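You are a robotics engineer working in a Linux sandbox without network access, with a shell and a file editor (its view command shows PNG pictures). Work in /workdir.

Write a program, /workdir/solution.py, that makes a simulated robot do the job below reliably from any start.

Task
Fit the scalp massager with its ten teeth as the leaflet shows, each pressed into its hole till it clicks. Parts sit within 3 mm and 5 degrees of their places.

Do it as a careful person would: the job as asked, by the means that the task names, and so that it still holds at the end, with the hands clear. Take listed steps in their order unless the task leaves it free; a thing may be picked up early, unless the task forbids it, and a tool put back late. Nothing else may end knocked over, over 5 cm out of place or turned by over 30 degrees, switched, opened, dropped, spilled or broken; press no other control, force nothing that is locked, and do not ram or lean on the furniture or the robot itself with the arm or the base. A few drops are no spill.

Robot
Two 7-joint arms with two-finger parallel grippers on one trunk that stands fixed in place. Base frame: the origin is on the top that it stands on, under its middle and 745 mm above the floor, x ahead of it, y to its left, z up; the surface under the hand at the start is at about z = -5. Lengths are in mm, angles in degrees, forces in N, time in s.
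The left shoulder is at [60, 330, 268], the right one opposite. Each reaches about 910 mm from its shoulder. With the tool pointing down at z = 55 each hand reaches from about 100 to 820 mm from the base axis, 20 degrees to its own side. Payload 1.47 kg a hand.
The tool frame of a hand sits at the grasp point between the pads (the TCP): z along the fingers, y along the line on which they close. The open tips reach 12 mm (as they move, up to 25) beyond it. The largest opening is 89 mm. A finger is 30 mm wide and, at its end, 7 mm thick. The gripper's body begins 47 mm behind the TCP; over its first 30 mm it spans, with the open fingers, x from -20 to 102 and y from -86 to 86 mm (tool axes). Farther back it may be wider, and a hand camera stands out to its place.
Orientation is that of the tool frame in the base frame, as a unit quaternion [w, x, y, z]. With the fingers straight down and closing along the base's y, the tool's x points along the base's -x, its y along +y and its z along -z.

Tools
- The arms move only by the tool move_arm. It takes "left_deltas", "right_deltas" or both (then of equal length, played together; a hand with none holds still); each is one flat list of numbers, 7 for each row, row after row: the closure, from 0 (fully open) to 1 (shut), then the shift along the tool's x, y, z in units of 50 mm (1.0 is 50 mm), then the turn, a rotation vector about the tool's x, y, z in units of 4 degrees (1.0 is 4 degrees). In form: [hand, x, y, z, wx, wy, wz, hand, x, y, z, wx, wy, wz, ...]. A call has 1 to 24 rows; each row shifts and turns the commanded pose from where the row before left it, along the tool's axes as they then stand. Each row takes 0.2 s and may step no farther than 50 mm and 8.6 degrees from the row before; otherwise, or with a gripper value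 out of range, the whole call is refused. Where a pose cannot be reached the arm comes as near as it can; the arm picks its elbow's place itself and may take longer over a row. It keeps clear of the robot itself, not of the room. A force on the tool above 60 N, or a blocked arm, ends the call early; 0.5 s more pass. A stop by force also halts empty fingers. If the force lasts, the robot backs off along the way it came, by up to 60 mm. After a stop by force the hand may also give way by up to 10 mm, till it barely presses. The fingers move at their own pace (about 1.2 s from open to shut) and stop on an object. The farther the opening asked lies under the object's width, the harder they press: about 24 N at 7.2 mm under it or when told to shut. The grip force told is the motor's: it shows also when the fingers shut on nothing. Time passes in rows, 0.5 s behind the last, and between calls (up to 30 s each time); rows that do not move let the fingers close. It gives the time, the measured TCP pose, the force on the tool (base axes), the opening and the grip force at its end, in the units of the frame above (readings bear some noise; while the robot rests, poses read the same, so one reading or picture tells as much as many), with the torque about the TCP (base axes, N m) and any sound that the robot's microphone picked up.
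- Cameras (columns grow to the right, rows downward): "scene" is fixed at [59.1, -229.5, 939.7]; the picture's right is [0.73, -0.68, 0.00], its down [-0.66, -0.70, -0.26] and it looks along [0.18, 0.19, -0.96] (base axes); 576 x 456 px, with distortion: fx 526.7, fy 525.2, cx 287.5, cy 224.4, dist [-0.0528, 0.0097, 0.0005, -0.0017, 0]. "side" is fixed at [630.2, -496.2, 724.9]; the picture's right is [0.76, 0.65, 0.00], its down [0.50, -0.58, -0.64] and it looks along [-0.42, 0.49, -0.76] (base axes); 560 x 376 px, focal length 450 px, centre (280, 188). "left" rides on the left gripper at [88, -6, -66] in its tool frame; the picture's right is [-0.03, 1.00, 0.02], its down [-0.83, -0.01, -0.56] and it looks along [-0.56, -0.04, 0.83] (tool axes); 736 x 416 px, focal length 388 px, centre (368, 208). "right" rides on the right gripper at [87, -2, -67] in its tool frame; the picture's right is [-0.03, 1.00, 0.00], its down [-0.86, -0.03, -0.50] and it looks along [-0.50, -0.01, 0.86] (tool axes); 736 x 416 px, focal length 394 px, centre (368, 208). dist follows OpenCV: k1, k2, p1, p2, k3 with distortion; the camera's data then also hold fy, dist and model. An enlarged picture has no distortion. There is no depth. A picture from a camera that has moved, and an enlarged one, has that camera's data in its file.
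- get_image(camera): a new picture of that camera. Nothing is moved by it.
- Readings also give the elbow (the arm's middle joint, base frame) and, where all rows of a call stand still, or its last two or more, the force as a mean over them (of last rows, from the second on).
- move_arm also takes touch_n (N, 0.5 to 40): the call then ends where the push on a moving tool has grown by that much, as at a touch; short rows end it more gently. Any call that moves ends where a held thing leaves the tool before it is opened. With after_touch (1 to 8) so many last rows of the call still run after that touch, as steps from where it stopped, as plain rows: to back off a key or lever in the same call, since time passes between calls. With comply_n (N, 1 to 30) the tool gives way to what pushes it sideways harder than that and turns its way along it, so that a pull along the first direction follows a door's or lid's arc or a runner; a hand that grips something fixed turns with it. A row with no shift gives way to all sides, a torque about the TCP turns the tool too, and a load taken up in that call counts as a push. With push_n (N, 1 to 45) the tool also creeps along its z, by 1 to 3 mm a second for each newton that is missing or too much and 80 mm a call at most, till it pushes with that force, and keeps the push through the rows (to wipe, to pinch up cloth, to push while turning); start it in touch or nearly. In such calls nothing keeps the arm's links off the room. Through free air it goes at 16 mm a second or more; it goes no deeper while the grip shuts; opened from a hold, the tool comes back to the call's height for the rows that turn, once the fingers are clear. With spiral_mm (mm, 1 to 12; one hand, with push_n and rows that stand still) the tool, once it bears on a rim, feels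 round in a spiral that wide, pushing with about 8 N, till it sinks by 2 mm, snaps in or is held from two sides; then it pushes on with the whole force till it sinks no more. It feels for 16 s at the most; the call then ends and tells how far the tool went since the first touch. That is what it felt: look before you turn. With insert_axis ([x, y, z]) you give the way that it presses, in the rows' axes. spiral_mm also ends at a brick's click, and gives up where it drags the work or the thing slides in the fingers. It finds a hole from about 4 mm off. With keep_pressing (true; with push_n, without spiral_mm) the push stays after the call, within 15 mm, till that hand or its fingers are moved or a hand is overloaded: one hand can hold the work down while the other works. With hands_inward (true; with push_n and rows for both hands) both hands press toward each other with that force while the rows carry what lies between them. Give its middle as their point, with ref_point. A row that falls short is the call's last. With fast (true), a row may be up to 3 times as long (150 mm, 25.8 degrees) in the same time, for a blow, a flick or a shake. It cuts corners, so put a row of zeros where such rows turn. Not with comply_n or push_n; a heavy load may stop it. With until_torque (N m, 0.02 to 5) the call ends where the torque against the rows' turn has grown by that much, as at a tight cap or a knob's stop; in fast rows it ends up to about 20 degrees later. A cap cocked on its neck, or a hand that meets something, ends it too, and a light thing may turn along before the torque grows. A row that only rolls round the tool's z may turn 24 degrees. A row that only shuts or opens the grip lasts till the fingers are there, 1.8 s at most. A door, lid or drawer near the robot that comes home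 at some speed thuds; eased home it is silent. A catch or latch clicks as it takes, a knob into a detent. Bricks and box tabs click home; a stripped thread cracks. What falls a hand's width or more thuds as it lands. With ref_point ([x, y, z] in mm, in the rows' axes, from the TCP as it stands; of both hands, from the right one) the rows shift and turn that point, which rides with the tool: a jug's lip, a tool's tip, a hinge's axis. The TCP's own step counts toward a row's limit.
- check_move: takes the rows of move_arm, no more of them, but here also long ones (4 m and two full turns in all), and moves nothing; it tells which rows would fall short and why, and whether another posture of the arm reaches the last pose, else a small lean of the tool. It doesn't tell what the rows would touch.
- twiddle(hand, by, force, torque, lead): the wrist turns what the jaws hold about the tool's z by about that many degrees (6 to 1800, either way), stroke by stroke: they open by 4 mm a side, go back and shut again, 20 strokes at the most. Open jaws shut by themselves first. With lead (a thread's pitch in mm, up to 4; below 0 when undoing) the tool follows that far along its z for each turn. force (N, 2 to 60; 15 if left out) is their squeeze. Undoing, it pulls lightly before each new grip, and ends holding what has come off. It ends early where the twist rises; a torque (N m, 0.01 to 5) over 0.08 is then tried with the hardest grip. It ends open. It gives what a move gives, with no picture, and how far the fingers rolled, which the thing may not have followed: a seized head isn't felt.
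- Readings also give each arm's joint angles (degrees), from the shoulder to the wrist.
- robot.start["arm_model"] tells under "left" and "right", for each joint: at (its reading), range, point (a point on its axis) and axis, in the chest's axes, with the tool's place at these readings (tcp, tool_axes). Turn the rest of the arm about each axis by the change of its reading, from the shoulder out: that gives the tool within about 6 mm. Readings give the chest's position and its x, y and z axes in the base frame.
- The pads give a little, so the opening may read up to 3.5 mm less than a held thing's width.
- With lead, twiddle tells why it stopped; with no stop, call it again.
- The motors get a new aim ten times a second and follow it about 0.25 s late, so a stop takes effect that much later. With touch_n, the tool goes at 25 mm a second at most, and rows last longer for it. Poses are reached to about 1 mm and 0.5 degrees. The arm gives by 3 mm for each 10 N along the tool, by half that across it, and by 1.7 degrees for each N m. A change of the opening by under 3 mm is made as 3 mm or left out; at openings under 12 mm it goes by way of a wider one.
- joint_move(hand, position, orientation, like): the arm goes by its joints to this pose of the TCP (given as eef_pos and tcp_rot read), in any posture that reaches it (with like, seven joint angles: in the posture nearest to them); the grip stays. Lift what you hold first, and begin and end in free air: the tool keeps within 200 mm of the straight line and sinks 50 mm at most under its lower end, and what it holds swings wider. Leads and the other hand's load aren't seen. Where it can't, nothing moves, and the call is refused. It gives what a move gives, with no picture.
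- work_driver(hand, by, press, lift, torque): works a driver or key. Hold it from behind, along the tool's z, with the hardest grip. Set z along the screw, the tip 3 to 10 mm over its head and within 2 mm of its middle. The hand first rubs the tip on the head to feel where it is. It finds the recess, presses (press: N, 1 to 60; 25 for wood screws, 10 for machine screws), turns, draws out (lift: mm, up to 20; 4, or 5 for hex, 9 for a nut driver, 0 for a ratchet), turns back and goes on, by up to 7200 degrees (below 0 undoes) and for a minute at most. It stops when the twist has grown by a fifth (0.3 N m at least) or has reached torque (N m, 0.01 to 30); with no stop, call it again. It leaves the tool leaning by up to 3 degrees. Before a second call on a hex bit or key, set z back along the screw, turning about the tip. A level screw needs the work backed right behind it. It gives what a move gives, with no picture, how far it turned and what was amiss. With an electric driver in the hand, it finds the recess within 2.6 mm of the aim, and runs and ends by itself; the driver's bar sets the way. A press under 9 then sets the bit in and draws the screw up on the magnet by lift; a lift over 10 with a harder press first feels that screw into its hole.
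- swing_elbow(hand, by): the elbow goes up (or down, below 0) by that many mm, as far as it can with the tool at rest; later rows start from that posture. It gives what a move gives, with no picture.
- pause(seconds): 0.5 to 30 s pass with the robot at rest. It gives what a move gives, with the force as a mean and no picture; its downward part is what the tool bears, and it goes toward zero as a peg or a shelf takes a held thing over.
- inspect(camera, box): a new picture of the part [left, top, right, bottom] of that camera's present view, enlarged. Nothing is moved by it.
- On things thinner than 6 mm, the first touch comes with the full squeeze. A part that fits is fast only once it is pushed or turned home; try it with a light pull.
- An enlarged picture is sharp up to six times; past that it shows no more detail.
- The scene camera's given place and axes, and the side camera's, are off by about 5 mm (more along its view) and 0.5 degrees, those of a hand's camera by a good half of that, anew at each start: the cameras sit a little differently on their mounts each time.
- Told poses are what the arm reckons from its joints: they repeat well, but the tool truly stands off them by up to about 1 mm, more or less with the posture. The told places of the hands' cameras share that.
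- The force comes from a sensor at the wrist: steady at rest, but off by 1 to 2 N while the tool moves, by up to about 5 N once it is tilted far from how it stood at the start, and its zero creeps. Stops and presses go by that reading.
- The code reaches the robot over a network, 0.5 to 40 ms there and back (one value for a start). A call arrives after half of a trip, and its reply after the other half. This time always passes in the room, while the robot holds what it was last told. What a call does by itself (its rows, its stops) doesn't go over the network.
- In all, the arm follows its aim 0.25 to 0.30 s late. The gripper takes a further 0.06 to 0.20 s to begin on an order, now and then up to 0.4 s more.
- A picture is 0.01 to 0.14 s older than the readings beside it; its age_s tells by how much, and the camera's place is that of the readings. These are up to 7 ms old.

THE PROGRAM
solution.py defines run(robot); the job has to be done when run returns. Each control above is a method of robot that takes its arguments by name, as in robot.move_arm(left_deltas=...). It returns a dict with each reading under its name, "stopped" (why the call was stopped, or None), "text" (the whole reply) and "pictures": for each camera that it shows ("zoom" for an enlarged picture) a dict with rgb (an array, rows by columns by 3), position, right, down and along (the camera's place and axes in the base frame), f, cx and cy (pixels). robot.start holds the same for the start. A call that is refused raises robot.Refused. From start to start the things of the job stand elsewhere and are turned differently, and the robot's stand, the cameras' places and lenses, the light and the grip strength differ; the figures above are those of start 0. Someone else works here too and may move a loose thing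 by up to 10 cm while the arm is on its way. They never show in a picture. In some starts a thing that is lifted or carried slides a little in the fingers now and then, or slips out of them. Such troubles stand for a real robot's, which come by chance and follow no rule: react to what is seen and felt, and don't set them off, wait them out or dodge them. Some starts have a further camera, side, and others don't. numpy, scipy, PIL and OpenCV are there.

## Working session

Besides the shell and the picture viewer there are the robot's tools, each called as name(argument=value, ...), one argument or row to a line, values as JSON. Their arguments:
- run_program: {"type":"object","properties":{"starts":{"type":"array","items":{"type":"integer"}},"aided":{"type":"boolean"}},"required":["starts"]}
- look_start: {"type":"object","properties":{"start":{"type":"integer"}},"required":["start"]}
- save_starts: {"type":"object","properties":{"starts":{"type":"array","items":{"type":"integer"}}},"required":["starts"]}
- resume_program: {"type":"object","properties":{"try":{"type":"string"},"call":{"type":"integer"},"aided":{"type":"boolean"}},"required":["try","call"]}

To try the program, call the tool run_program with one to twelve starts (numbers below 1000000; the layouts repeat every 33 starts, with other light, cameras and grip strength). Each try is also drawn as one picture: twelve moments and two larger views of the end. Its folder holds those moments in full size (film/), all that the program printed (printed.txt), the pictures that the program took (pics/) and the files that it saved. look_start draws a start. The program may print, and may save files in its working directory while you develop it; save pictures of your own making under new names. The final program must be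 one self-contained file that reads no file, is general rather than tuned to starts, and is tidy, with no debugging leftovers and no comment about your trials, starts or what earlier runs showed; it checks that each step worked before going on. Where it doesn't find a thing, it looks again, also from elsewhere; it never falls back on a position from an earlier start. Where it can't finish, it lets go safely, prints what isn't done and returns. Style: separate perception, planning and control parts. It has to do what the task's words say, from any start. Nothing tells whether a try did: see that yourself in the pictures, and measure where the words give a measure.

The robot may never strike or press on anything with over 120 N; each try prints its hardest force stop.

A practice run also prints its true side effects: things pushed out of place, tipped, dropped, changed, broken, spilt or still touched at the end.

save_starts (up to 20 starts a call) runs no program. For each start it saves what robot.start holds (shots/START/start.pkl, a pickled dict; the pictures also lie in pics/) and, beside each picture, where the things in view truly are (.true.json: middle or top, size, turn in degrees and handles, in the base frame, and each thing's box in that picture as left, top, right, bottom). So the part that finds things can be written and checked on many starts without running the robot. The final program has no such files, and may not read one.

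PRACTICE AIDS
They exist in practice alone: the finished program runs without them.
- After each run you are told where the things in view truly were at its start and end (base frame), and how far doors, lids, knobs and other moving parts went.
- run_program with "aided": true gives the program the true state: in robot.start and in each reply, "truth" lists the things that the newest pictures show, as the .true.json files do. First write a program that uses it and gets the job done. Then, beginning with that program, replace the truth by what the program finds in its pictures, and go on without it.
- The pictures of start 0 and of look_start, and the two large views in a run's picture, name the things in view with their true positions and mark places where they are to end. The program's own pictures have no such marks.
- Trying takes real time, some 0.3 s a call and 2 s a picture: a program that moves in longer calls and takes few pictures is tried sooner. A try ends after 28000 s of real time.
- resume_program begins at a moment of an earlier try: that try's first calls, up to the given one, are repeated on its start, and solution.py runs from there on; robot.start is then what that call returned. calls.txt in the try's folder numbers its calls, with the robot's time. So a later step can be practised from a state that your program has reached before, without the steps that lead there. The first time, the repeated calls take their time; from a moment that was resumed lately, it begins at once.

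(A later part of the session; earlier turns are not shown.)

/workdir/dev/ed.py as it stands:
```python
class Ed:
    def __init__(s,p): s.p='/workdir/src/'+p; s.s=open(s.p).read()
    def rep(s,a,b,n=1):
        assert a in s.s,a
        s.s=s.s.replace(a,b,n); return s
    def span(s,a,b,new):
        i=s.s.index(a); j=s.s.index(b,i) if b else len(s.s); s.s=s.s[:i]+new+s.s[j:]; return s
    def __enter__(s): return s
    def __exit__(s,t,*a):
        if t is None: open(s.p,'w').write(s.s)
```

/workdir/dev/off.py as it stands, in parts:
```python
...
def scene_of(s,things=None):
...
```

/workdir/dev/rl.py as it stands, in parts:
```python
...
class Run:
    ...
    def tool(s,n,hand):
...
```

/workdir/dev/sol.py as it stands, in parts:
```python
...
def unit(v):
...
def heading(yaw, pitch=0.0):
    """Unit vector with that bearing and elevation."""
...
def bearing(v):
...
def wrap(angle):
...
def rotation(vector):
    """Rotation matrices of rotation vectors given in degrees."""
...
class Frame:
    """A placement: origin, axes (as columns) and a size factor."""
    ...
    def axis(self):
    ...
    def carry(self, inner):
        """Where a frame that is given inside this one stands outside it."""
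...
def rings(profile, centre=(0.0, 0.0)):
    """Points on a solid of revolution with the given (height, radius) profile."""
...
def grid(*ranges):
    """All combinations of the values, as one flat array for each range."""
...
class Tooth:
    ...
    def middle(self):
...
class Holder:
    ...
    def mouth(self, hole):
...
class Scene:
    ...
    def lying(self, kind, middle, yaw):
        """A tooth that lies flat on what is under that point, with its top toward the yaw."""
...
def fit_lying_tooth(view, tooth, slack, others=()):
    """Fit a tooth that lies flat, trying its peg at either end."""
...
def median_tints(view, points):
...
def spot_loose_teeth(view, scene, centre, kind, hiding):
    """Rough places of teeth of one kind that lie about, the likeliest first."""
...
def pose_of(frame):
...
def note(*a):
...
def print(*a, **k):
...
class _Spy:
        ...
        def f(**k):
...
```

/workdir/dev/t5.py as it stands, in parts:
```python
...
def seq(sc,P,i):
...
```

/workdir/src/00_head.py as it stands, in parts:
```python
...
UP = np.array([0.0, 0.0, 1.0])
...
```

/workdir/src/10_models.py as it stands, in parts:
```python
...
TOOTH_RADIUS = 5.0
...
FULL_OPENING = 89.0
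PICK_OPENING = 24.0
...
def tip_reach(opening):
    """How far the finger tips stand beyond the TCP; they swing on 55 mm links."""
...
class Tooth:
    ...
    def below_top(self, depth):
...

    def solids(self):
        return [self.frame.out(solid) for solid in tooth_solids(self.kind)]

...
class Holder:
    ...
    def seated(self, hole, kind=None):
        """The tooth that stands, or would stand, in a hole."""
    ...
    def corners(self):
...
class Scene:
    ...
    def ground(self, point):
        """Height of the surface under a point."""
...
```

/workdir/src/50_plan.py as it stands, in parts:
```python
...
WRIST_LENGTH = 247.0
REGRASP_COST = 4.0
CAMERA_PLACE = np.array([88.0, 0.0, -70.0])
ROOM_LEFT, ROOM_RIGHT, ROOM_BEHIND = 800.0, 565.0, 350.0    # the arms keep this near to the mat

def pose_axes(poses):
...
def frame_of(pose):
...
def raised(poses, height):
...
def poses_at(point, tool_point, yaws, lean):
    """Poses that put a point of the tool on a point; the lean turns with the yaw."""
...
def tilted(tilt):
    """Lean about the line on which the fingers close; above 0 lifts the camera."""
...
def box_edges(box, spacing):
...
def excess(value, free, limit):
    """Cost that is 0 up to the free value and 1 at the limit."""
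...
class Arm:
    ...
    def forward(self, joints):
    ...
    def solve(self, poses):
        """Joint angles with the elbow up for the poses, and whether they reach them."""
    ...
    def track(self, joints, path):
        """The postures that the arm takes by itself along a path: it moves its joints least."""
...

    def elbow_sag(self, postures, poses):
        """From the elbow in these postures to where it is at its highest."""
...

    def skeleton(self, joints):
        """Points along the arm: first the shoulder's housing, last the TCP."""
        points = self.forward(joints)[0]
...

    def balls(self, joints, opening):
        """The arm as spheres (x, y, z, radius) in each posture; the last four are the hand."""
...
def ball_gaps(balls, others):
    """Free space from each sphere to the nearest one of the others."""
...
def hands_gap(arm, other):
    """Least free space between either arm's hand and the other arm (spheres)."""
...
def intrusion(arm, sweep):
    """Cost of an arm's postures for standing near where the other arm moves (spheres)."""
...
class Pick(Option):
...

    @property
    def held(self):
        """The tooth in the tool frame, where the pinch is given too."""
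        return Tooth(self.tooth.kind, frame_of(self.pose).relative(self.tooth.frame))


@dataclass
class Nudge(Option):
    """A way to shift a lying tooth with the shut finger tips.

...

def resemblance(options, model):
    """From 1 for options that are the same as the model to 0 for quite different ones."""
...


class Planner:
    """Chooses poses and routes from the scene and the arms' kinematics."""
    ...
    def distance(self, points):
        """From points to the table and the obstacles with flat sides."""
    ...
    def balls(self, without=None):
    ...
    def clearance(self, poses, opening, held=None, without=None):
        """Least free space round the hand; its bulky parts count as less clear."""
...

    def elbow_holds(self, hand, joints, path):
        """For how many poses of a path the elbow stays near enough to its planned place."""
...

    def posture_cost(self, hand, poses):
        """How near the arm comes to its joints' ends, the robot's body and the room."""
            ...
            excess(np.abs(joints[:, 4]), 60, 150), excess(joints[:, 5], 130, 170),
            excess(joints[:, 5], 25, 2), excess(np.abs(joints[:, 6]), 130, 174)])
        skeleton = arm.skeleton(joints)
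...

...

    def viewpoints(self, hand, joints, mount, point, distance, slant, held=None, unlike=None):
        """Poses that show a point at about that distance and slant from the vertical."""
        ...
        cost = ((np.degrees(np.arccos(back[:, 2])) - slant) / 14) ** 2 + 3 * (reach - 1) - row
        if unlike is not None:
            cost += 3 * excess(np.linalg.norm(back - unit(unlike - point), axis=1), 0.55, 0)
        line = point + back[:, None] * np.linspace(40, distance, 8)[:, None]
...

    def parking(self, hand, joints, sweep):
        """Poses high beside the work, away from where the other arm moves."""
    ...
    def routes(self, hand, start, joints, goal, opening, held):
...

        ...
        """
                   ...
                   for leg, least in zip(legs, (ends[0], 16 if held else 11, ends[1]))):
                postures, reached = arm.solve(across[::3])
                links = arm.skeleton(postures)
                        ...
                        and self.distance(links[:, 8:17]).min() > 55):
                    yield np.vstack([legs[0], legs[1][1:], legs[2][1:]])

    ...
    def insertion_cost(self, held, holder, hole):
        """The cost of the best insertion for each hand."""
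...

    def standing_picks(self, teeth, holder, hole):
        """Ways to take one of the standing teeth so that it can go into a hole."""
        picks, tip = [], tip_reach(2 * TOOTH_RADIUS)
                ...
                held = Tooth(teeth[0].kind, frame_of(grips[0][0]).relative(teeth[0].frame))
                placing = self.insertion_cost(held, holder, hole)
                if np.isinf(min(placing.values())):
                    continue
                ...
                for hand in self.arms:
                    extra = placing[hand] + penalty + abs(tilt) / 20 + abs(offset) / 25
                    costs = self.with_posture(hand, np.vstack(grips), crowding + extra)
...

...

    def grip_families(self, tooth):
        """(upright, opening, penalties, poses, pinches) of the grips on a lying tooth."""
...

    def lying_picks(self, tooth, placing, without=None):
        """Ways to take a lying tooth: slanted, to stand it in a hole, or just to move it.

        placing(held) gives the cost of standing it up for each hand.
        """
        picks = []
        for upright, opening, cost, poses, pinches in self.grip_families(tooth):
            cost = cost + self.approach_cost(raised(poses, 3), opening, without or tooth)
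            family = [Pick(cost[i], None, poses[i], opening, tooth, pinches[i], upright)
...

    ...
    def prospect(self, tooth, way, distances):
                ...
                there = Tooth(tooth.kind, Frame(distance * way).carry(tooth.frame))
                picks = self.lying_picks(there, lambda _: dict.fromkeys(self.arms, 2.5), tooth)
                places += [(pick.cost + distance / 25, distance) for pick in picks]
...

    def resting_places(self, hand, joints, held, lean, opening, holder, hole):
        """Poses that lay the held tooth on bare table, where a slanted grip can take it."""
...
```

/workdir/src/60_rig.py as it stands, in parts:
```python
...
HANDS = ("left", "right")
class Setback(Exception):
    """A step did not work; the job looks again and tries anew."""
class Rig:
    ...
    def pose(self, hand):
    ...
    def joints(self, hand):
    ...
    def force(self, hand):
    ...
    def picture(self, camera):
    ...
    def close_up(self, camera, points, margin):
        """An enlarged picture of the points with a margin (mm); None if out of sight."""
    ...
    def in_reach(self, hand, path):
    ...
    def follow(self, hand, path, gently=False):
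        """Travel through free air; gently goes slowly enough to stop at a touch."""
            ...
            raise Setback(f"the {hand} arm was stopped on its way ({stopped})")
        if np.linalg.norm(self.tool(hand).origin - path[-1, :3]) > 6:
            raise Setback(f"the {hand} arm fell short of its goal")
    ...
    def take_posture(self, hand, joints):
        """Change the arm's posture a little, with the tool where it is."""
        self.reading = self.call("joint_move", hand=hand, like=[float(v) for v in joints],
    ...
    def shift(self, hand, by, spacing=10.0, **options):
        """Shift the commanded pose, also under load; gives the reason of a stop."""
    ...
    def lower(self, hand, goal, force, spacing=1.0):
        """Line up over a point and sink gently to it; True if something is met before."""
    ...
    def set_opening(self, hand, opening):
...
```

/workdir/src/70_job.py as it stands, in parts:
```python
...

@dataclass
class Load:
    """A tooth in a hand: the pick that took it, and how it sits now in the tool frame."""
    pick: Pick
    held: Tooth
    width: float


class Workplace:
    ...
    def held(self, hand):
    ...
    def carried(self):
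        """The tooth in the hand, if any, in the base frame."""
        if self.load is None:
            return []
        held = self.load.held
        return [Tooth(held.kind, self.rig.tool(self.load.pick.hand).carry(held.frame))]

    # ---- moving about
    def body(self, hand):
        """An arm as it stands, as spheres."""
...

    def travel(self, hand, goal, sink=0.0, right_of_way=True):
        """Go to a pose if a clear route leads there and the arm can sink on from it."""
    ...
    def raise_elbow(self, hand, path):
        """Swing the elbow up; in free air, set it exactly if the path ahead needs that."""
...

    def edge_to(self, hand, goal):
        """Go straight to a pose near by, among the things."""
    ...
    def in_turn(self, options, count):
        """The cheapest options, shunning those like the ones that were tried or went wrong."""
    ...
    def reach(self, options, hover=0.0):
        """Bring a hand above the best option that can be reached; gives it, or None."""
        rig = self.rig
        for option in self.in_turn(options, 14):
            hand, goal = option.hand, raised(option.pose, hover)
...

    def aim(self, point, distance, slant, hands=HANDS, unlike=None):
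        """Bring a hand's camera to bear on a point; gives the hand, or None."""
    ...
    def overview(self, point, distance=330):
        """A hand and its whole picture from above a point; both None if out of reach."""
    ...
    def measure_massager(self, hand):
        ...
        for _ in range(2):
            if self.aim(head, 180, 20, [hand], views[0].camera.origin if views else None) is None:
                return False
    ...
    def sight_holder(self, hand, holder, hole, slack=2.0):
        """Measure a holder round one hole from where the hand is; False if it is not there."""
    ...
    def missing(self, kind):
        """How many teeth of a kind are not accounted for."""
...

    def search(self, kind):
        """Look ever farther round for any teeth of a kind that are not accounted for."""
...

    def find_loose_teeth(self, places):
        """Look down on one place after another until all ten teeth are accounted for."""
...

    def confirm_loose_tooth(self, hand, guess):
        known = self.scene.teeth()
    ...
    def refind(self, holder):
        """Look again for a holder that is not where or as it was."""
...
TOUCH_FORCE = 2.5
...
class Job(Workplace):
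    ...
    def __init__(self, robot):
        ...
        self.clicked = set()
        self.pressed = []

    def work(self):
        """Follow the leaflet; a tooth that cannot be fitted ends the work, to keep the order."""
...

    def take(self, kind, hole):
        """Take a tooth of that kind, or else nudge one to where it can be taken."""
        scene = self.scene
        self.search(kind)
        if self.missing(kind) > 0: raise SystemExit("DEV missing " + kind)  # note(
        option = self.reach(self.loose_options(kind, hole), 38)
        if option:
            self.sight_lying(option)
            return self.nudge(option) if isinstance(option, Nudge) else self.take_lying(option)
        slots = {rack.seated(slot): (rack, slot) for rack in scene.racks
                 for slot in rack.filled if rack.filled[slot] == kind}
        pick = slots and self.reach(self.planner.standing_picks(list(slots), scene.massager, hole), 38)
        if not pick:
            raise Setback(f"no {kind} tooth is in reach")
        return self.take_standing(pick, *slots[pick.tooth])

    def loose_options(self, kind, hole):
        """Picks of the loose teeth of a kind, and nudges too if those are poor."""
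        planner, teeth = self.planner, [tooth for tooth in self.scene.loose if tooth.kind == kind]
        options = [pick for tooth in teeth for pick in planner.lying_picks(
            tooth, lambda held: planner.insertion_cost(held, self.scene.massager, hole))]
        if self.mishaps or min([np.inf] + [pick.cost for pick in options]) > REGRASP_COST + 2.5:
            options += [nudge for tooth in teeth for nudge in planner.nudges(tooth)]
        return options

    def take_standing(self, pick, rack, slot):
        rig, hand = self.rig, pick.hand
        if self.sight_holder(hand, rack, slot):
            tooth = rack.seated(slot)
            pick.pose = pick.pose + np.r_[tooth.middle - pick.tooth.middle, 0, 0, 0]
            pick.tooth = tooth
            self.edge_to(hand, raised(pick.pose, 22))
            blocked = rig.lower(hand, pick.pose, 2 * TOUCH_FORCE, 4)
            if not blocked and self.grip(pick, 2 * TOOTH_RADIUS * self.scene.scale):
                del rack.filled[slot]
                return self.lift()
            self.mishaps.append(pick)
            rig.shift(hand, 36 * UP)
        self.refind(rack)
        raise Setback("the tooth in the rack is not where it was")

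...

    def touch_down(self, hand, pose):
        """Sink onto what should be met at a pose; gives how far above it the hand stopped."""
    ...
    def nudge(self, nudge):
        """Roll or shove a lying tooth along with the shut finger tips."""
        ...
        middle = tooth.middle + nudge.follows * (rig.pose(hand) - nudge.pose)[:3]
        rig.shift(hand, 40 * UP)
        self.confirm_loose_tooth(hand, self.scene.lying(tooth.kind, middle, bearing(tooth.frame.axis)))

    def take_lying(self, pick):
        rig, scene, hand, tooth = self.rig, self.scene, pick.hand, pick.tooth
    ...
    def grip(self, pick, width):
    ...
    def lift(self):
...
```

```bash
cd /workdir; rm -rf runs/017_start18/pics; awk -F'[# ]' '$2>=58 && $2<=72' runs/017_start14/log.txt | cut -c1-130; cat > dev/j.py <<'E'
from rl import *
r=Run(sys.argv[1]); h=sys.argv[2]
for n in range(int(sys.argv[3]),int(sys.argv[4])+1):
    c,k,rep=r.calls[n]
    if c=='check_move': print(n,rep['text'][:230])
    elif h+'_eef_pos' in rep: print(n,c[:5],[(a[:1],len(k[a])//7) for a in k if 'deltas' in a],rep['time'],pose_of(r.tool(n,h)).round(),np.array(rep[h+'_joint angles']).round(),rep[h+'_grip_width'],rep[h+'_contact_force'],(rep.get('stopped') or '')[:20])
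E
cd dev; python3 j.py 17_14 right 60 70; cd ..; grep -v "  F \|check\|sight\|fingers\|elbow\|posture\|park\|arms" runs/017_start4/log.txt | awk -F'[# ]' '($2>=50 && $2<=58) || ($2>=465 && $2<=500)' | cut -c1-120;  cd dev; python3 j.py 17_4 left 471 476;  python3 j.py 17_4 left 529 534
```

```text
#58 touch -1.8 [-0.2 -0.1 0]
#60 grip 9.2 9.9 [-0.3 -0.2 -0.8] [-0.165 0.393 -0.937]
#61 option Option right 0.851 [332.0 120.5 52.4 17.0 8.9 -30.2] None  
#61 park left 4.4 [0] [436.0 466.7 240.0 80.0]
#64 elbow left [-63.1 -107.1 17.6] [-24.1 -50.9 3.5] [0.114 0.114 -0.028]
#67   stopped stopped in row 1 (right hand): the arm was blocked (forearm on something outside); the commanded pose is now the mea
#67 !! At hole 3 of the far row: the right arm was stopped on its way (stopped in row 1 (right hand): the arm was blocked (forearm
#67 option Option right 1.2 [362.5 109.0 52.4 122.0 26.8 16.4] None  
#69 elbow right [-18.2 149.4 41.9] [-8.6 52.7 4.8] [-0.1 -0.1 -0.1]
#72 held [2.6 -0.247 44.5] [-0.441 -0.415 0.289] [0.245 -0.108 -0.149] 0.86 121
60 move_ [('r', 1)] 96.5 [390. -86.  25. -75.  58.  15.] [  29.   27.  -19.  136.   80.   70. -161.] 9.2 [-0.3, -0.2, -0.8] 
61 move_ [('r', 4)] 97.9 [390. -87.  49. -75.  58.  15.] [  30.   22.  -20.  137.   78.   70. -158.] 9.2 [-0.6, 0.0, -0.8] 
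62 every row is in reach
63 move_ [('l', 6)] 100.4 [390. -86.  49. -75.  58.  15.] [  30.   22.  -20.  137.   78.   70. -158.] 9.2 [-0.5, -0.3, -0.8] 
64 swing [] 101.5 [390. -87.  49. -75.  58.  15.] [  30.   22.  -20.  137.   78.   70. -158.] 9.2 [-0.5, -0.3, -0.8] 
65 move_ [('l', 8)] 103.8 [390. -86.  49. -75.  58.  15.] [  30.   22.  -20.  137.   78.   70. -158.] 9.2 [-0.4, -0.3, -0.7] 
66 every row is in reach
67 move_ [('r', 24)] 106.9 [390. -86.  49. -74.  57.  16.] [ -48.   38.   59.  141.   47.   37. -141.] 9.2 [-0.3, -0.1, -0.9] stopped in row 1 (ri
68 every row is in reach
69 swing [] 108.5 [390. -86.  48. -74.  57.  16.] [ -18.   24.   29.  138.   66.   54. -153.] 9.2 [-0.3, -0.2, -0.8] 
70 move_ [('r', 24)] 113.9 [369.  68. 108. 157.  33.  16.] [ 11.  15.  31. 128.  48.  39.  25.] 9.2 [-0.2, -0.2, -0.7] 
#53 lying [[285.5 348.3 -2.6] 85.7 0.816 162]
#56 touch 5.8 [0.4 0.1 0.2]
#57 option Option left 0.303 [272.8 347.5 223.8 75.0 -14.5 3.9] None  
#465 option Pick left 2.5 [241.2 308.7 65.0 165.0 6.2 23.2] 24.0 [0 0 21.8] True
#474 grip 9.2 9.9 [0.2 0.3 0.2] [-0.619 -0.441 0.306]
#475   stopped stopped in row 4 (left hand): the held thing left the tool; the commanded pose is now the measured one
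#475 option Option left 0.597 [244.0 318.5 223.8 285.0 14.5 3.9] None  
#481 candidate long 0.795 [14.8 50.9 -3.2] 157.5
#481 candidate long 0.764 [2.3 53.4 -3.2] 0
#481 candidate long 0.687 [-10.2 52.2 -3.2] 15.0
#481 candidate long 0.622 [27.3 44.7 -3.2] 142.5
#482 confirm [[16.9 52.6 -3.3] -12.8 0.28 214]
#483 confirm [[1.5 55.1 -3.2] 176.0 0.269 214]
#484 confirm [[-10.9 54.0 -3.3] -171.3 0.24 207]
#485 confirm [[28.8 47.0 -3.3] -26.6 0.364 168]
#485 option Option left 0.537 [184.6 -45.9 217.1 135.0 -21.2 -21.2] None  
#491 candidate long 0.803 [42.5 -27.9 -3.2] 52.5
#491 candidate long 0.71 [33.7 -36.6 -3.2] 37.5
#491 candidate long 0.648 [48.7 -16.6 -3.2] 67.5
#491 candidate long 0.538 [273.7 -106.6 -3.2] 30.0
#492 confirm [[43.4 -27.5 -3.2] -126.9 0.191 209]
#493 confirm [[35.3 -36.5 -3.3] 43.4 0.19 209]
#494 confirm [[49.9 -17.0 -3.3] -111.7 0.19 209]
#495 confirm [[273.2 -107.5 -3.2] 20.0 0.412 201]
#495 option Option left 0.59 [220.3 273.0 217.1 270.0 30.0 -0] None  
#500 candidate long 0.347 [243.2 289.8 -3.2] 7.5
#500 candidate long 0.334 [193.5 288.9 0.717] 172.5
#500 candidate long 0.322 [205.7 491.1 -3.2] 172.5
#500 candidate long 0.321 [181.2 287.7 0.717] 172.5
472 move_ [('l', 3)] 771.4 [242. 308.  87. 165.   6.  23.] [ -0. -23.  10. 163.   2.  63.  -8.] 23.9 [-0.1, 0.6, 0.0] 
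473 move_ [('l', 7)] 773.4 [242. 308.  65. 165.   6.  23.] [ -1. -18.  11. 164.   1.  58.  -7.] 23.9 [0.1, 0.5, 0.0] 
474 move_ [('l', 1)] 774.8 [241. 308.  65. 165.   6.  23.] [ -0. -19.  11. 164.   1.  58.  -7.] 9.2 [0.2, 0.3, 0.2] 
475 move_ [('l', 4)] 776.1 [241. 308.  90. 165.   6.  23.] [ -0. -24.  10. 163.   2.  64.  -8.] 0.0 [0.4, 0.3, 0.0] stopped in row 4 (le
476 every row is in reach
532 every row is in reach
533 move_ [('l', 24)] 832.6 [182. 740. 254.   3.   3.  -3.] [-28. -16. -43. 126. -11.  63. 119.] 88.8 [0.3, 0.2, 0.1] 
534 move_ [('l', 12)] 836.4 [-172.  740.  244.   60.    0.    0.] [-49.  -1. -70. 115.  -1.  65. 121.] 88.8 [0.4, 0.4, 0.3] 
```

```bash
cd /workdir/dev; cat > t16.py <<'E'
from t5 import *
for s in map(int,sys.argv[1:]):
    sc,P,st=scene_of(s)
    i=int(np.argmin([t.middle[0] for t in sc.loose])); t0=sc.loose[i]
    print(s,[(t.middle[:2],round(float(bearing(t.frame.axis)))) for t in sc.loose],sc.scale,sc.racks[0].frame.origin,sc.racks[0].frame.yaw)
    for rem in range(3):
      out=[]
      for flip in (0,180):
        sc.loose[i]=sc.lying('short',t0.middle,bearing(t0.frame.axis)+flip)
        out.append(' > '.join(seq(sc,P,i)))
      print('   ',rem,out,flush=True)
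      rack=sc.racks[0]; del rack.filled[min(rack.filled,key=lambda h:np.linalg.norm(rack.mouth(h)-t0.middle))]
E
export OMP_NUM_THREADS=1 OPENBLAS_NUM_THREADS=1; (timeout 560 python3 t16.py 17 50 > /tmp/a.txt 2>&1 &  timeout 560 python3 t16.py 83 116 > /tmp/b.txt 2>&1; wait); cat /tmp/a.txt /tmp/b.txt; grep "confirm\|rack \|option [PN]" ../runs/017_start17/log.txt | cut -c1-140
```

```text
17 [(array([275., 331.]), 170), (array([154., 347.]), 73)] 0.9711798839458414 [215.2 293.   12.7] -12.369061525925506
    0 ['l9.6 mv24', 'l14.1 roll4 > r20.2 shove18 > STUCK']
    1 ['l9.6 mv24', 'l14.1 roll4 > r20.2 shove18 > STUCK']
    2 ['l9.6 mv24', 'l14.1 roll4 > l19.8 shove18 > STUCK']
50 [(array([271., 332.]), 160), (array([147., 344.]), -102)] 0.9711798839458414 [215.2 293.   12.7] -12.369061525925506
    0 ['l10.4 mv17', 'l9.6 mv17']
    1 ['l10.4 mv17', 'l9.6 mv17']
    2 ['l10.4 mv17', 'l9.6 mv17']
83 [(array([273., 341.]), 148), (array([150., 342.]), -102)] 0.9711798839458414 [215.2 293.   12.7] -12.369061525925506
    0 ['STUCK', 'STUCK']
    1 ['STUCK', 'STUCK']
    2 ['STUCK', 'r19.6 roll4 > l13.5 roll4 > r19.6 roll4 > l13.5 roll4 > r19.6 roll4 > l13.5 roll4']
116 [(array([272., 333.]), 158), (array([153., 341.]), -99)] 0.9711798839458414 [215.2 293.   12.7] -12.369061525925506
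    0 ['r19.9 shove14 > STUCK', 'r19.9 shove14 > STUCK']
    1 ['r19.9 shove14 > STUCK', 'r19.9 shove14 > STUCK']
    2 ['r19.9 shove14 > STUCK', 'r19.9 shove14 > STUCK']
#18 rack [214.9 289.6 11.8] [medium long long medium long] [0.712 0.581] [1.5 1.5 1.5 1.5 1.5] [2.1 7.4]
#28 rack [122.1 -120.9 11.8] [None medium long None medium] [0.878 0.885 0.716] [1.3 1.5 1.5 1.3 1.5] [1.9 7.0]
#40 confirm [[153.2 345.5 -1.6] -102.5 0.818 149]
#41 confirm [[273.2 328.8 -1.7] 165.2 0.904 151]
#41 option Pick right 7.2 [274.7 334.3 16.4 255.2 0.01 -0.003] 47.9 [-5.7 0 18.2] False
#61 confirm [[270.5 115.8 -1.4] -105.5 0.838 150]
#61 option Pick left 2.2 [265.1 96.1 19.7 -105.5 57.8 -16.1] 24.0 [-13.0 0 20.2] True
```

```bash
cd /workdir/dev; cat > t16.py <<'E'
from t5 import *
for s in map(int,sys.argv[1:]):
    sc,P,st=scene_of(s)
    i=int(np.argmin([t.middle[0] for t in sc.loose])); t0=sc.loose[i]
    rack=sc.racks[0]; f=rack.frame; h=max(rack.filled,key=lambda h:rack.mouth(h)[0]); way=unit(rack.mouth(h)-f.origin)
    for dist in (32,):
      out=[]; rack.frame=Frame(dist*way).carry(f)
      for flip in (0,180):
        sc.loose[i]=sc.lying('short',t0.middle,bearing(t0.frame.axis)+flip)
        out.append(' > '.join(seq(sc,P,i)))
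      print(s,dist,out,flush=True)
E
export OMP_NUM_THREADS=1 OPENBLAS_NUM_THREADS=1; (timeout 560 python3 t16.py 17 50 > /tmp/a.txt 2>&1 &  timeout 560 python3 t16.py 83 116 > /tmp/b.txt 2>&1; wait); cat /tmp/a.txt /tmp/b.txt
```

```text
17 32 ['l7.7 mv24', 'l8.2 mv24']
50 32 ['l10.4 mv17', 'l9.1 mv24']
83 32 ['l9.7 mv24', 'l8.7 mv24']
116 32 ['l9.1 mv24', 'l8.8 mv24']
```

```bash
cd /workdir; cat > /tmp/e.py <<'E'
import sys; sys.path.insert(0,'/workdir/dev')
from ed import Ed
with Ed('50_plan.py') as e:
    e.span('''    def elbow_sag''','''    def skeleton''','''    def poses(self, joints):
        points, _, axes = self.forward(joints)
        return np.array([pose_of(Frame(origin, turn)) for origin, turn in zip(points[:, 7], axes)])

''')
    e.span('''    def elbow_holds''','''    def posture_cost''','''    def posture_holds(self, hand, joints, path):
        """For how many poses of a path the arm stays near enough to its planned posture."""
        arm = self.arms[hand]
        postures = arm.track(joints, path)
        links = arm.skeleton(postures)
        stray = np.linalg.norm(links - arm.skeleton(arm.solve(path)[0]), axis=-1)
        cramped = ((self.overhang(hand, links) > 0) | (self.distance(links[:, 8:13]).min(1) < 70)
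                   | (postures[:, 3] > 172) | (np.abs(postures[:, 6]) > 166))
        strayed = np.maximum(stray[:, 8], 2.2 * stray[:, 0]) > np.where(cramped, 20, 115)
        return int(np.argmax(np.append(strayed, True)))

    def passable(self, hand, postures):
        """Whether the arm can go through these postures, clear of the room and its joints' ends."""
        links = self.arms[hand].skeleton(postures)
        bend, twist, overhang = postures[:, 3], np.abs(postures[:, 6]), self.overhang(hand, links)
        return (bend.max() <= max(176, bend[0], bend[-1]) + 1
                and twist.max() <= max(165, twist[0], twist[-1]) + 1
                and np.all(np.abs(np.diff(postures, axis=0))[:, [0, 6]] < [22, 60])
                and overhang.max() <= max(0, overhang[0], overhang[-1]) + 10
                and self.distance(links[:, 8:17]).min() > 55)

''')
    e.span('''                postures, reached = arm.solve(across[::3])''','''                    yield np.vstack([legs[0]''','''                postures, reached = arm.solve(np.vstack([across[:-1:3], across[-1]]))
                if reached[1:-1].all() and self.passable(hand, postures):
''')
    e.rep("excess(np.abs(joints[:, 6]), 130, 174)","excess(np.abs(joints[:, 6]), 125, 170)")
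    e.rep('''def resemblance''','''@dataclass
class Drag(Pick):
    """A way to draw a rack aside by one of its teeth."""
    stroke: np.ndarray = None


def resemblance''')
    e.rep('''    def standing_picks(self, teeth, holder, hole):
        """Ways to take one of the standing teeth so that it can go into a hole."""''','''    def standing_picks(self, teeth, placing):
        """Ways to take one of the standing teeth, which are all of one kind.

        placing(held) gives the cost of what follows, for each hand.
        """''')
    e.rep('''                placing = self.insertion_cost(held, holder, hole)
                if np.isinf(min(placing.values())):''','''                sequel = placing(held)
                if np.isinf(min(sequel.values())):''')
    e.rep("extra = placing[hand] + penalty","extra = sequel[hand] + penalty")
    e.rep('''        """Ways to take a lying tooth: slanted, to stand it in a hole, or just to move it.

        placing(held) gives the cost of standing it up for each hand.
        """''','''        """Ways to take a lying or leaning tooth: to stand it in a hole, or just to move it."""''')
    e.rep('''    def resting_places''','''    def drags(self, tooth):
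        """Ways to draw a rack a little aside so that a tooth beside it can be taken."""
        drags, scene = [], self.scene
        for rack in (rack for rack in scene.racks if np.linalg.norm(rack.frame.origin - tooth.middle) < 120):
            rest = replace(scene, racks=[other for other in scene.racks if other is not rack], table=-np.inf)
            surroundings = Planner(self.arms, rest)
            for slot in rack.filled:
                stroke = DRAG_DISTANCE * unit(rack.mouth(slot) - rack.frame.origin)
                moved = replace(rack, frame=Frame(stroke).carry(rack.frame))
                rim = moved.frame.out(box_edges(rack.boxes[1], 6))
                if min(surroundings.distance(rim).min(),
                       ball_gaps(np.c_[rim, np.zeros(len(rim))], surroundings.balls()).min()) < 3:
                    continue
                after = Planner(self.arms, replace(scene, racks=rest.racks + [moved]))
                prospect = min([np.inf] + [pick.cost for pick in after.lying_picks(tooth, self.any_sequel)])
                for pick in self.standing_picks([rack.seated(slot)], self.any_sequel) if prospect < np.inf else ():
                    drags.append(Drag(**{**vars(pick), "cost": pick.cost + prospect + 1}, stroke=stroke))
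        return drags

    def any_sequel(self, _held):
        return dict.fromkeys(self.arms, 2.5)

    def resting_places''')
    e.rep("self.lying_picks(there, lambda _: dict.fromkeys(self.arms, 2.5), tooth)","self.lying_picks(there, self.any_sequel, tooth)")
    e.rep("REGRASP_COST = 4.0\n","REGRASP_COST = 4.0\nDRAG_DISTANCE = 32.0\n")
    # leaning teeth
    e.rep('''    def grip_families(self, tooth):''','''    def lying_families(self, tooth):''')
    e.rep('''    def lying_picks(self''','''    def leaning_families(self, tooth):
        """The same for a tooth that is propped up on something."""
        for opening, narrow in ((PICK_OPENING, 0.0), (17.0, 0.9)):
            turn, tilt, depth, offset, bite = grid(
                (0, 180), np.arange(-40, 61, 10), np.linspace(7.5, tooth.length - 14, 5), (0, -9, 9), (4, 7))
            pinches = np.c_[offset, 0 * offset, tip_reach(opening) - bite]
            poses = poses_at(tooth.below_top(depth[:, None]), pinches, bearing(tooth.frame.axis) + turn, tilted(tilt))
            cost = narrow + np.abs(tilt) / 60 + np.abs(offset) / 25 + (7 - bite) / 6
            cost[self.clearance(poses, opening, without=tooth) < 0.5] = np.inf
            endwise = -pose_axes(poses)[..., 2] @ tooth.frame.axis
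            for upright, chosen in ((True, (endwise > 0.76) & (depth < 8)), (False, np.abs(endwise) < 0.6)):
                yield upright, opening, cost[chosen], poses[chosen], pinches[chosen]

    def lying_picks(self''')
    e.rep('''        for upright, opening, cost, poses, pinches in self.grip_families(tooth):
''','''        families = self.lying_families if tooth.flat else self.leaning_families
        for upright, opening, cost, poses, pinches in families(tooth):
''')
    e.rep('''held=None, unlike=None):''','''held=None, unlike=()):''')
    e.rep('''        if unlike is not None:
            cost += 3 * excess(np.linalg.norm(back - unit(unlike - point), axis=1), 0.55, 0)''','''        for view in unlike:
            cost += 4 * excess(np.linalg.norm(back - unit(view.camera.origin - point), axis=1), 0.65, 0)''')
with Ed('10_models.py') as e:
    e.rep('''    def solids(self):''','''    @property
    def flat(self):
        return abs(self.frame.axis[2]) < 0.1

    @property
    def erect(self):
        return self.frame.axis[2] > 0.98

    def solids(self):''')
with Ed('60_rig.py') as e:
    e.rep("path[-1, :3]) > 6:","path[-1, :3]) > (5 if gently else 12):")
    e.rep("Change the arm's posture a little, with the tool where it is.","Change the arm's posture; the tool ends where it is now.")
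with Ed('70_job.py') as e:
    e.span('''    def travel(self''','''    def edge_to''','''    def keeps_apart(self, hand, sweep):
        """Whether an arm can make this sweep without coming too near the other one."""
        other = self.body(HANDS[hand == "left"])
        return hands_gap(sweep, other) > min(15, hands_gap(self.body(hand), other) - 5)

    def travel(self, hand, goal, sink=0.0, right_of_way=True):
        """Go to a pose if a clear route leads there and the arm can sink on from it."""
        rig, arm = self.rig, self.arms[hand]
        routes = self.planner.routes(hand, rig.pose(hand), rig.joints(hand), goal,
                                     rig.opening(hand), self.held(hand))
        for index, path in zip(range(3), routes):
            descent = np.linspace(path[-1], raised(path[-1], -sink), 4)
            sweep = arm.balls(arm.solve(np.vstack([path[::3], descent]))[0], rig.opening(hand))
            if right_of_way and index == 0:
                self.make_way(HANDS[hand == "left"], sweep)
            if not self.keeps_apart(hand, sweep): note("  arms", hand)
            if self.keeps_apart(hand, sweep) and rig.in_reach(hand, np.vstack([path, descent[-1]])):
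                self.go_along(hand, path)
                if self.planner.posture_holds(hand, rig.joints(hand), descent) < len(descent):
                    self.restore_posture(hand)
                return True
        return False

    def make_way(self, hand, sweep):
        """Park an arm if it stands where the other one is going."""
        rig, arm = self.rig, self.arms[hand]

        def nuisance(pose):
            return intrusion(arm.balls(arm.solve(pose[None])[0], rig.opening(hand)), sweep)[0]

        here = nuisance(rig.pose(hand))
        for place in self.in_turn(self.planner.parking(hand, rig.joints(hand), sweep), 4) if here > 1.6 else ():
            if nuisance(place.pose) < here - 0.6: note("park", hand, here, nuisance(place.pose), place.pose[:4])
            if nuisance(place.pose) < here - 0.6 and self.travel(hand, place.pose, right_of_way=False):
                break
        if intrusion(self.body(hand), sweep)[0] > max(1.6, nuisance(rig.pose(hand)) + 0.5):
            self.restore_posture(hand)

    def go_along(self, hand, path):
        """Follow a route, stopping to restore the arm's posture wherever it strays too far."""
        rig = self.rig
        while len(path) > 1:
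            count = self.planner.posture_holds(hand, rig.joints(hand), path)
            if count < min(len(path), 12):
                self.restore_posture(hand)
                count = max(self.planner.posture_holds(hand, rig.joints(hand), path), 6)
            rig.follow(hand, path[:count])
            path = path[count - 1:]

    def restore_posture(self, hand):
        """Bring the elbow back up: exactly in free air, else as far as it swings by itself."""
        rig, arm, opening = self.rig, self.arms[hand], self.rig.opening(hand)
        planned, reached = arm.solve(rig.pose(hand)[None])
        postures = np.linspace(rig.joints(hand), planned[0], 12)
        elbows = arm.skeleton(postures)[:, 8]
        if not reached[0] or np.abs(postures[-1] - postures[0]).max() < 4:
            return
        t0, p0 = rig.reading["time"], rig.pose(hand)  # note(
        if (abs(postures[-1, 6] - postures[0, 6]) < 180 and self.planner.passable(hand, postures)
                and self.planner.clearance(arm.poses(postures), opening, self.held(hand)).min() > 8
                and self.keeps_apart(hand, arm.balls(postures, opening))):
            with suppress(Setback):
                rig.take_posture(hand, planned[0])
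                note("posture", hand, (postures[-1] - postures[0])[0], np.linalg.norm(arm.poses(postures)[:, :3] - p0[:3], axis=1).max(), np.abs(rig.joints(hand) - planned).max(), (rig.pose(hand) - p0)[:3], rig.reading["time"] - t0)
                return
        if elbows[-1, 2] > elbows[0, 2] + 6:
            rig.raise_elbow(hand, elbows[-1, 2] - elbows[0, 2])
            note("elbow", hand, (postures[-1] - postures[0])[0], np.abs(rig.joints(hand) - planned).max())

''')
    e.rep("self.in_turn(options, 14)","self.in_turn(options, 10)")
    e.rep("hands=HANDS, unlike=None","hands=HANDS, unlike=()")
    e.rep("[hand], views[0].camera.origin if views else None)","[hand], views)")
    e.span('''    def take(self''','''    def touch_down''','''    def take(self, kind, hole):
        """Take a tooth of that kind, or else make room for taking one."""
        scene = self.scene
        placing = partial(self.planner.insertion_cost, holder=scene.massager, hole=hole)
        racked = [tooth for rack in scene.racks for tooth in rack.teeth() if tooth.kind == kind]
        option = self.reach(self.loose_options(kind, placing), 38)
        if option is None and racked:
            option = self.reach(self.planner.standing_picks(racked, placing), 38)
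        if option is None:
            raise Setback(f"no {kind} tooth is in reach")
        if isinstance(option, Nudge):
            self.nudge(option)
        elif isinstance(option, Drag):
            self.drag(option)
        elif option.tooth in scene.loose:
            self.take_loose(option)
        else:
            rack, slot = self.grip_in_rack(option)
            del rack.filled[slot]
            self.lift()

    def loose_options(self, kind, placing):
        """Picks of the loose teeth of a kind; if those are poor, ways to make room too."""
        planner, teeth = self.planner, [tooth for tooth in self.scene.loose if tooth.kind == kind]
        options = [pick for tooth in teeth for pick in (
            planner.standing_picks([tooth], placing) if tooth.erect else planner.lying_picks(tooth, placing))]
        for remedy, poor in [(planner.nudges, 2.5)] + [(planner.drags, 6.0)] * self.may_drag:
            if min([np.inf] + [option.cost for option in options]) + len(self.mishaps) > REGRASP_COST + poor:
                options += [option for tooth in teeth if tooth.flat for option in remedy(tooth)]
        return options

    def grip_in_rack(self, pick):
        """Grip a tooth that stands in a rack; gives the rack and the slot."""
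        rig, hand = self.rig, pick.hand
        rack, slot = next((rack, slot) for rack in self.scene.racks for slot in rack.filled
                          if np.allclose(rack.seated(slot).middle, pick.tooth.middle))
        if self.sight_holder(hand, rack, slot):
            tooth = rack.seated(slot)
            pick.pose = pick.pose + np.r_[tooth.middle - pick.tooth.middle, 0, 0, 0]
            pick.tooth = tooth
            self.edge_to(hand, raised(pick.pose, 22))
            blocked = rig.lower(hand, pick.pose, 2 * TOUCH_FORCE, 4)
            if not blocked and self.grip(pick, 2 * TOOTH_RADIUS * self.scene.scale):
                return rack, slot
            self.mishaps.append(pick)
            rig.shift(hand, 36 * UP)
        self.refind(rack)
        raise Setback("the tooth in the rack is not where it was")

    def drag(self, drag):
        """Draw a rack aside by one of its teeth; once only, so that it stays near its place."""
        rig, hand = self.rig, drag.hand
        rack, slot = self.grip_in_rack(drag)
        self.load, self.may_drag = None, False
        rig.shift(hand, drag.stroke, 2.5, touch_n=8)
        rack.frame = Frame((rig.pose(hand) - drag.pose)[:3] * [1, 1, 0]).carry(rack.frame)
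        note("dragged", (rig.pose(hand) - drag.pose)[:3], rig.force(hand))
        rig.set_opening(hand, drag.opening)
        rig.shift(hand, 38 * UP)
        if not self.sight_holder(hand, rack, slot, 5):
            self.refind(rack)

    def sight_loose(self, option):
        """Measure a loose tooth from near by, and move the option's pose along with it."""
        scene, old = self.scene, option.tooth
        scene.loose.remove(old)
        self.last_seen = old.middle
        view = self.rig.close_up(option.hand, old.balls()[:, :3], 14)
        fit = view and (fit_lying_tooth(view, old, 2.0, scene.teeth()) if old.flat
                        else fit_stray_tooth(view, scene, old, 1.5))
        note("lying", fit and (Tooth(old.kind, fit.frame).middle, bearing(fit.frame.axis), fit.support, fit.count))
        if not fit or fit.support < 0.5 or fit.frame.axis @ old.frame.axis < 0.95:
            self.mishaps.append(option)
            raise Setback("the loose tooth is not where it was")
        option.tooth = Tooth(old.kind, fit.frame)
        turn = rotation(UP * old.flat * wrap(bearing(fit.frame.axis) - bearing(old.frame.axis)))
        option.pose = pose_of(Frame(option.tooth.middle, turn).carry(Frame(-old.middle)).carry(
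            frame_of(option.pose)))

''')
    e.rep('''        rig.shift(hand, 40 * UP)
        self.confirm_loose_tooth(hand, self.scene.lying(tooth.kind, middle''','''        rig.shift(hand, 8 * UP)
        rig.shift(hand, (nudge.pose - rig.pose(hand))[:3] * [1, 1, 0])
        rig.shift(hand, 32 * UP)
        self.confirm_loose_tooth(hand, self.scene.lying(tooth.kind, middle''')
    e.span('''    def take_lying''','''        self.mishaps.append(pick)
        rig.shift(hand, 40''','''    def take_loose(self, pick):
        """Take a loose tooth; if it lies flat, the fingers first feel for the ground."""
        rig, hand = self.rig, pick.hand
        self.sight_loose(pick)
        endwise = abs(pick.held.frame.axis[1]) > 0.7
        width = pick.tooth.length if endwise else 2 * TOOTH_RADIUS * self.scene.scale
        if pick.tooth.flat:
            arrived = self.touch_down(hand, pick.pose) < 2.5
            rig.shift(hand, (1.0 + max(tip_reach(width) - tip_reach(pick.opening), 0)) * UP)
        else:
            self.edge_to(hand, raised(pick.pose, 24))
            rig.lower(hand, pick.pose, 2 * TOUCH_FORCE, 2)
            arrived = rig.pose(hand)[2] - pick.pose[2] < 2.5
        if arrived and self.grip(pick, width):
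            self.lift()
            return
''')
    e.rep('''        self.pressed = []
''','''        self.pressed = []
        self.may_drag = True
''')
    e.rep('''        if self.load is None:
            self.take(kind, hole)
''','''        if self.load is None:
            self.search(kind, hole)
            if hole not in massager.filled:
                self.take(kind, hole)
''')
    e.span('''    def search(self''','''    def find_loose_teeth''','''    def search(self, kind, hole):
        """Look ever farther round for any teeth of a kind that are not accounted for."""
        scene = self.scene
        racks = sorted(scene.racks, key=lambda rack: len(rack.filled))
        holders = [rack.frame.origin for rack in racks] + [scene.massager.mouth(hole)]
        recent = [] if self.last_seen is None else [self.last_seen]
        table = sorted(scene.work.out(np.column_stack(grid(np.arange(-420, 421, 140), (-150, 80), [0]))),
                       key=lambda place: np.linalg.norm(place - (recent + holders)[0]))
        for places in (recent, holders, table):
            self.find_loose_teeth(kind, places)
            for place in places if places is not table else ():
                if self.missing(kind) > 0:
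                    self.find_stray_tooth(kind, place, hole)
        if self.missing(kind) > 0: raise SystemExit("DEV missing " + kind)  # note(

    def find_stray_tooth(self, kind, place, hole):
        """Look from three sides for a tooth that stands, leans or has dropped into a hole."""
        scene, views = self.scene, []
        centre = np.r_[place[:2], scene.table + 25]
        for _ in range(3):
            hand = self.aim(centre, 230, 28, unlike=views)
            if hand:
                self.rig.set_opening(hand, FULL_OPENING)
                views.append(self.rig.picture(hand))
        note("stray", kind, centre, dump(scene))
        tooth = locate_stray_tooth(views, scene, centre, kind) if len(views) > 1 else None
        note("  found", tooth and (tooth.middle, bearing(tooth.frame.axis), tooth.frame.axis[2]))
        if tooth is None:
            return
        seats = [(rack, slot) for rack in scene.racks for slot in rack.holes] + [(scene.massager, hole)]
        for holder, seat in seats:
            if seat not in holder.filled and np.linalg.norm(holder.seated(seat, kind).middle - tooth.middle) < 4.5:
                holder.filled[seat] = kind
                return
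        scene.loose.append(tooth)

''')
    e.span('''    def find_loose_teeth''','''    def confirm_loose''','''    def find_loose_teeth(self, kind, places):
        """Look down on one place after another for teeth that lie flat, until none is missing."""
        feet = [frame.out(corners(box)) for frame, box in self.planner.plates if kind == "long"]
        for place in places:
            hand, view = self.overview(place) if self.missing(kind) > 0 else (None, None)
            for guess in spot_loose_teeth(view, self.scene, place, kind, feet) if view else ():
                if self.missing(kind) > 0:
                    self.confirm_loose_tooth(hand, guess)

''')
E
python3 /tmp/e.py && sh dev/build.sh; cd dev; python3 - <<'E'
from rl import *
np.set_printoptions(precision=2)
import re
for run in '16_4 16_7 16_10 16_15 16_27 17_9 17_12 17_13 17_14 17_17 17_22 15_1 15_2 15_3'.split():
    r=Run(run); s=int(run.split('_')[1]); sc,P,st=scene_of(s); L=open(r.d+'/log.txt').read()
    m=re.search(r'#(\d+) candidate short \S+ \[(\S+) (\S+) (\S+)\] (\S+)',L); n=int(m[1]); v=r.view(n); c=np.array([float(m[i]) for i in (2,3,4)])
    a=median_tints(v,c+np.linspace(-10,10,12)[:,None]*heading(float(m[5])))
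    rack=min(sc.racks,key=lambda k:np.linalg.norm(k.frame.origin-c))
    b=median_tints(v,rack.frame.out(rings([(0,30)]))); d=median_tints(v,sc.massager.frame.out(np.outer(np.linspace(-100,80,30),[1,0,0]))); t=median_tints(v,rack.frame.out(rings([(-19,90)])))
    print(run,'short',a,'rack',b,'mass',d,'table',t)
E
```

```text
16_4 short [0.1  0.27 5.07] rack [0.17 0.38 4.85] mass [0.37 0.51 4.36] table [-0.01  0.    4.8 ]
16_7 short [0.07 0.25 4.95] rack [0.17 0.35 4.75] mass [0.3  0.48 3.84] table [ 0.01 -0.01  4.82]
16_10 short [0.08 0.2  4.86] rack [0.15 0.22 4.8 ] mass [0.33 0.36 4.46] table [-0.01 -0.    4.75]
16_15 short [0.14 0.23 5.08] rack [0.15 0.31 4.8 ] mass [0.36 0.55 4.38] table [-0.01 -0.01  4.99]
16_27 short [0.11 0.28 5.25] rack [0.13 0.23 4.97] mass [0.32 0.52 4.39] table [-0.   -0.01  5.14]
17_9 short [0.11 0.27 4.83] rack [0.17 0.42 4.71] mass [0.27 0.47 4.5 ] table [-0.    0.01  4.56]
17_12 short [0.08 0.18 5.12] rack [0.14 0.21 4.77] mass [0.46 0.28 4.27] table [-0.   -0.    4.92]
17_13 short [0.12 0.2  4.92] rack [0.22 0.24 4.79] mass [0.35 0.28 4.  ] table [-0.   -0.    4.96]
17_14 short [0.12 0.28 4.83] rack [0.22 0.24 4.68] mass [0.35 0.47 4.2 ] table [ 0.   -0.    4.61]
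17_17 short [0.12 0.22 4.91] rack [0.17 0.29 4.68] mass [0.32 0.59 4.51] table [-0.   -0.01  4.53]
17_22 short [0.11 0.29 4.81] rack [0.21 0.33 4.65] mass [0.34 0.48 3.76] table [ 0.   -0.01  4.78]
15_1 short [0.09 0.15 5.12] rack [0.14 0.2  4.91] mass [0.33 0.43 4.35] table [-0.01 -0.01  4.9 ]
15_2 short [0.07 0.16 5.33] rack [0.16 0.32 4.97] mass [0.32 0.44 4.43] table [-0.   -0.01  5.19]
15_3 short [0.11 0.17 4.77] rack [0.18 0.15 4.5 ] mass [0.3  0.43 4.55] table [-0.    0.    4.41]
```

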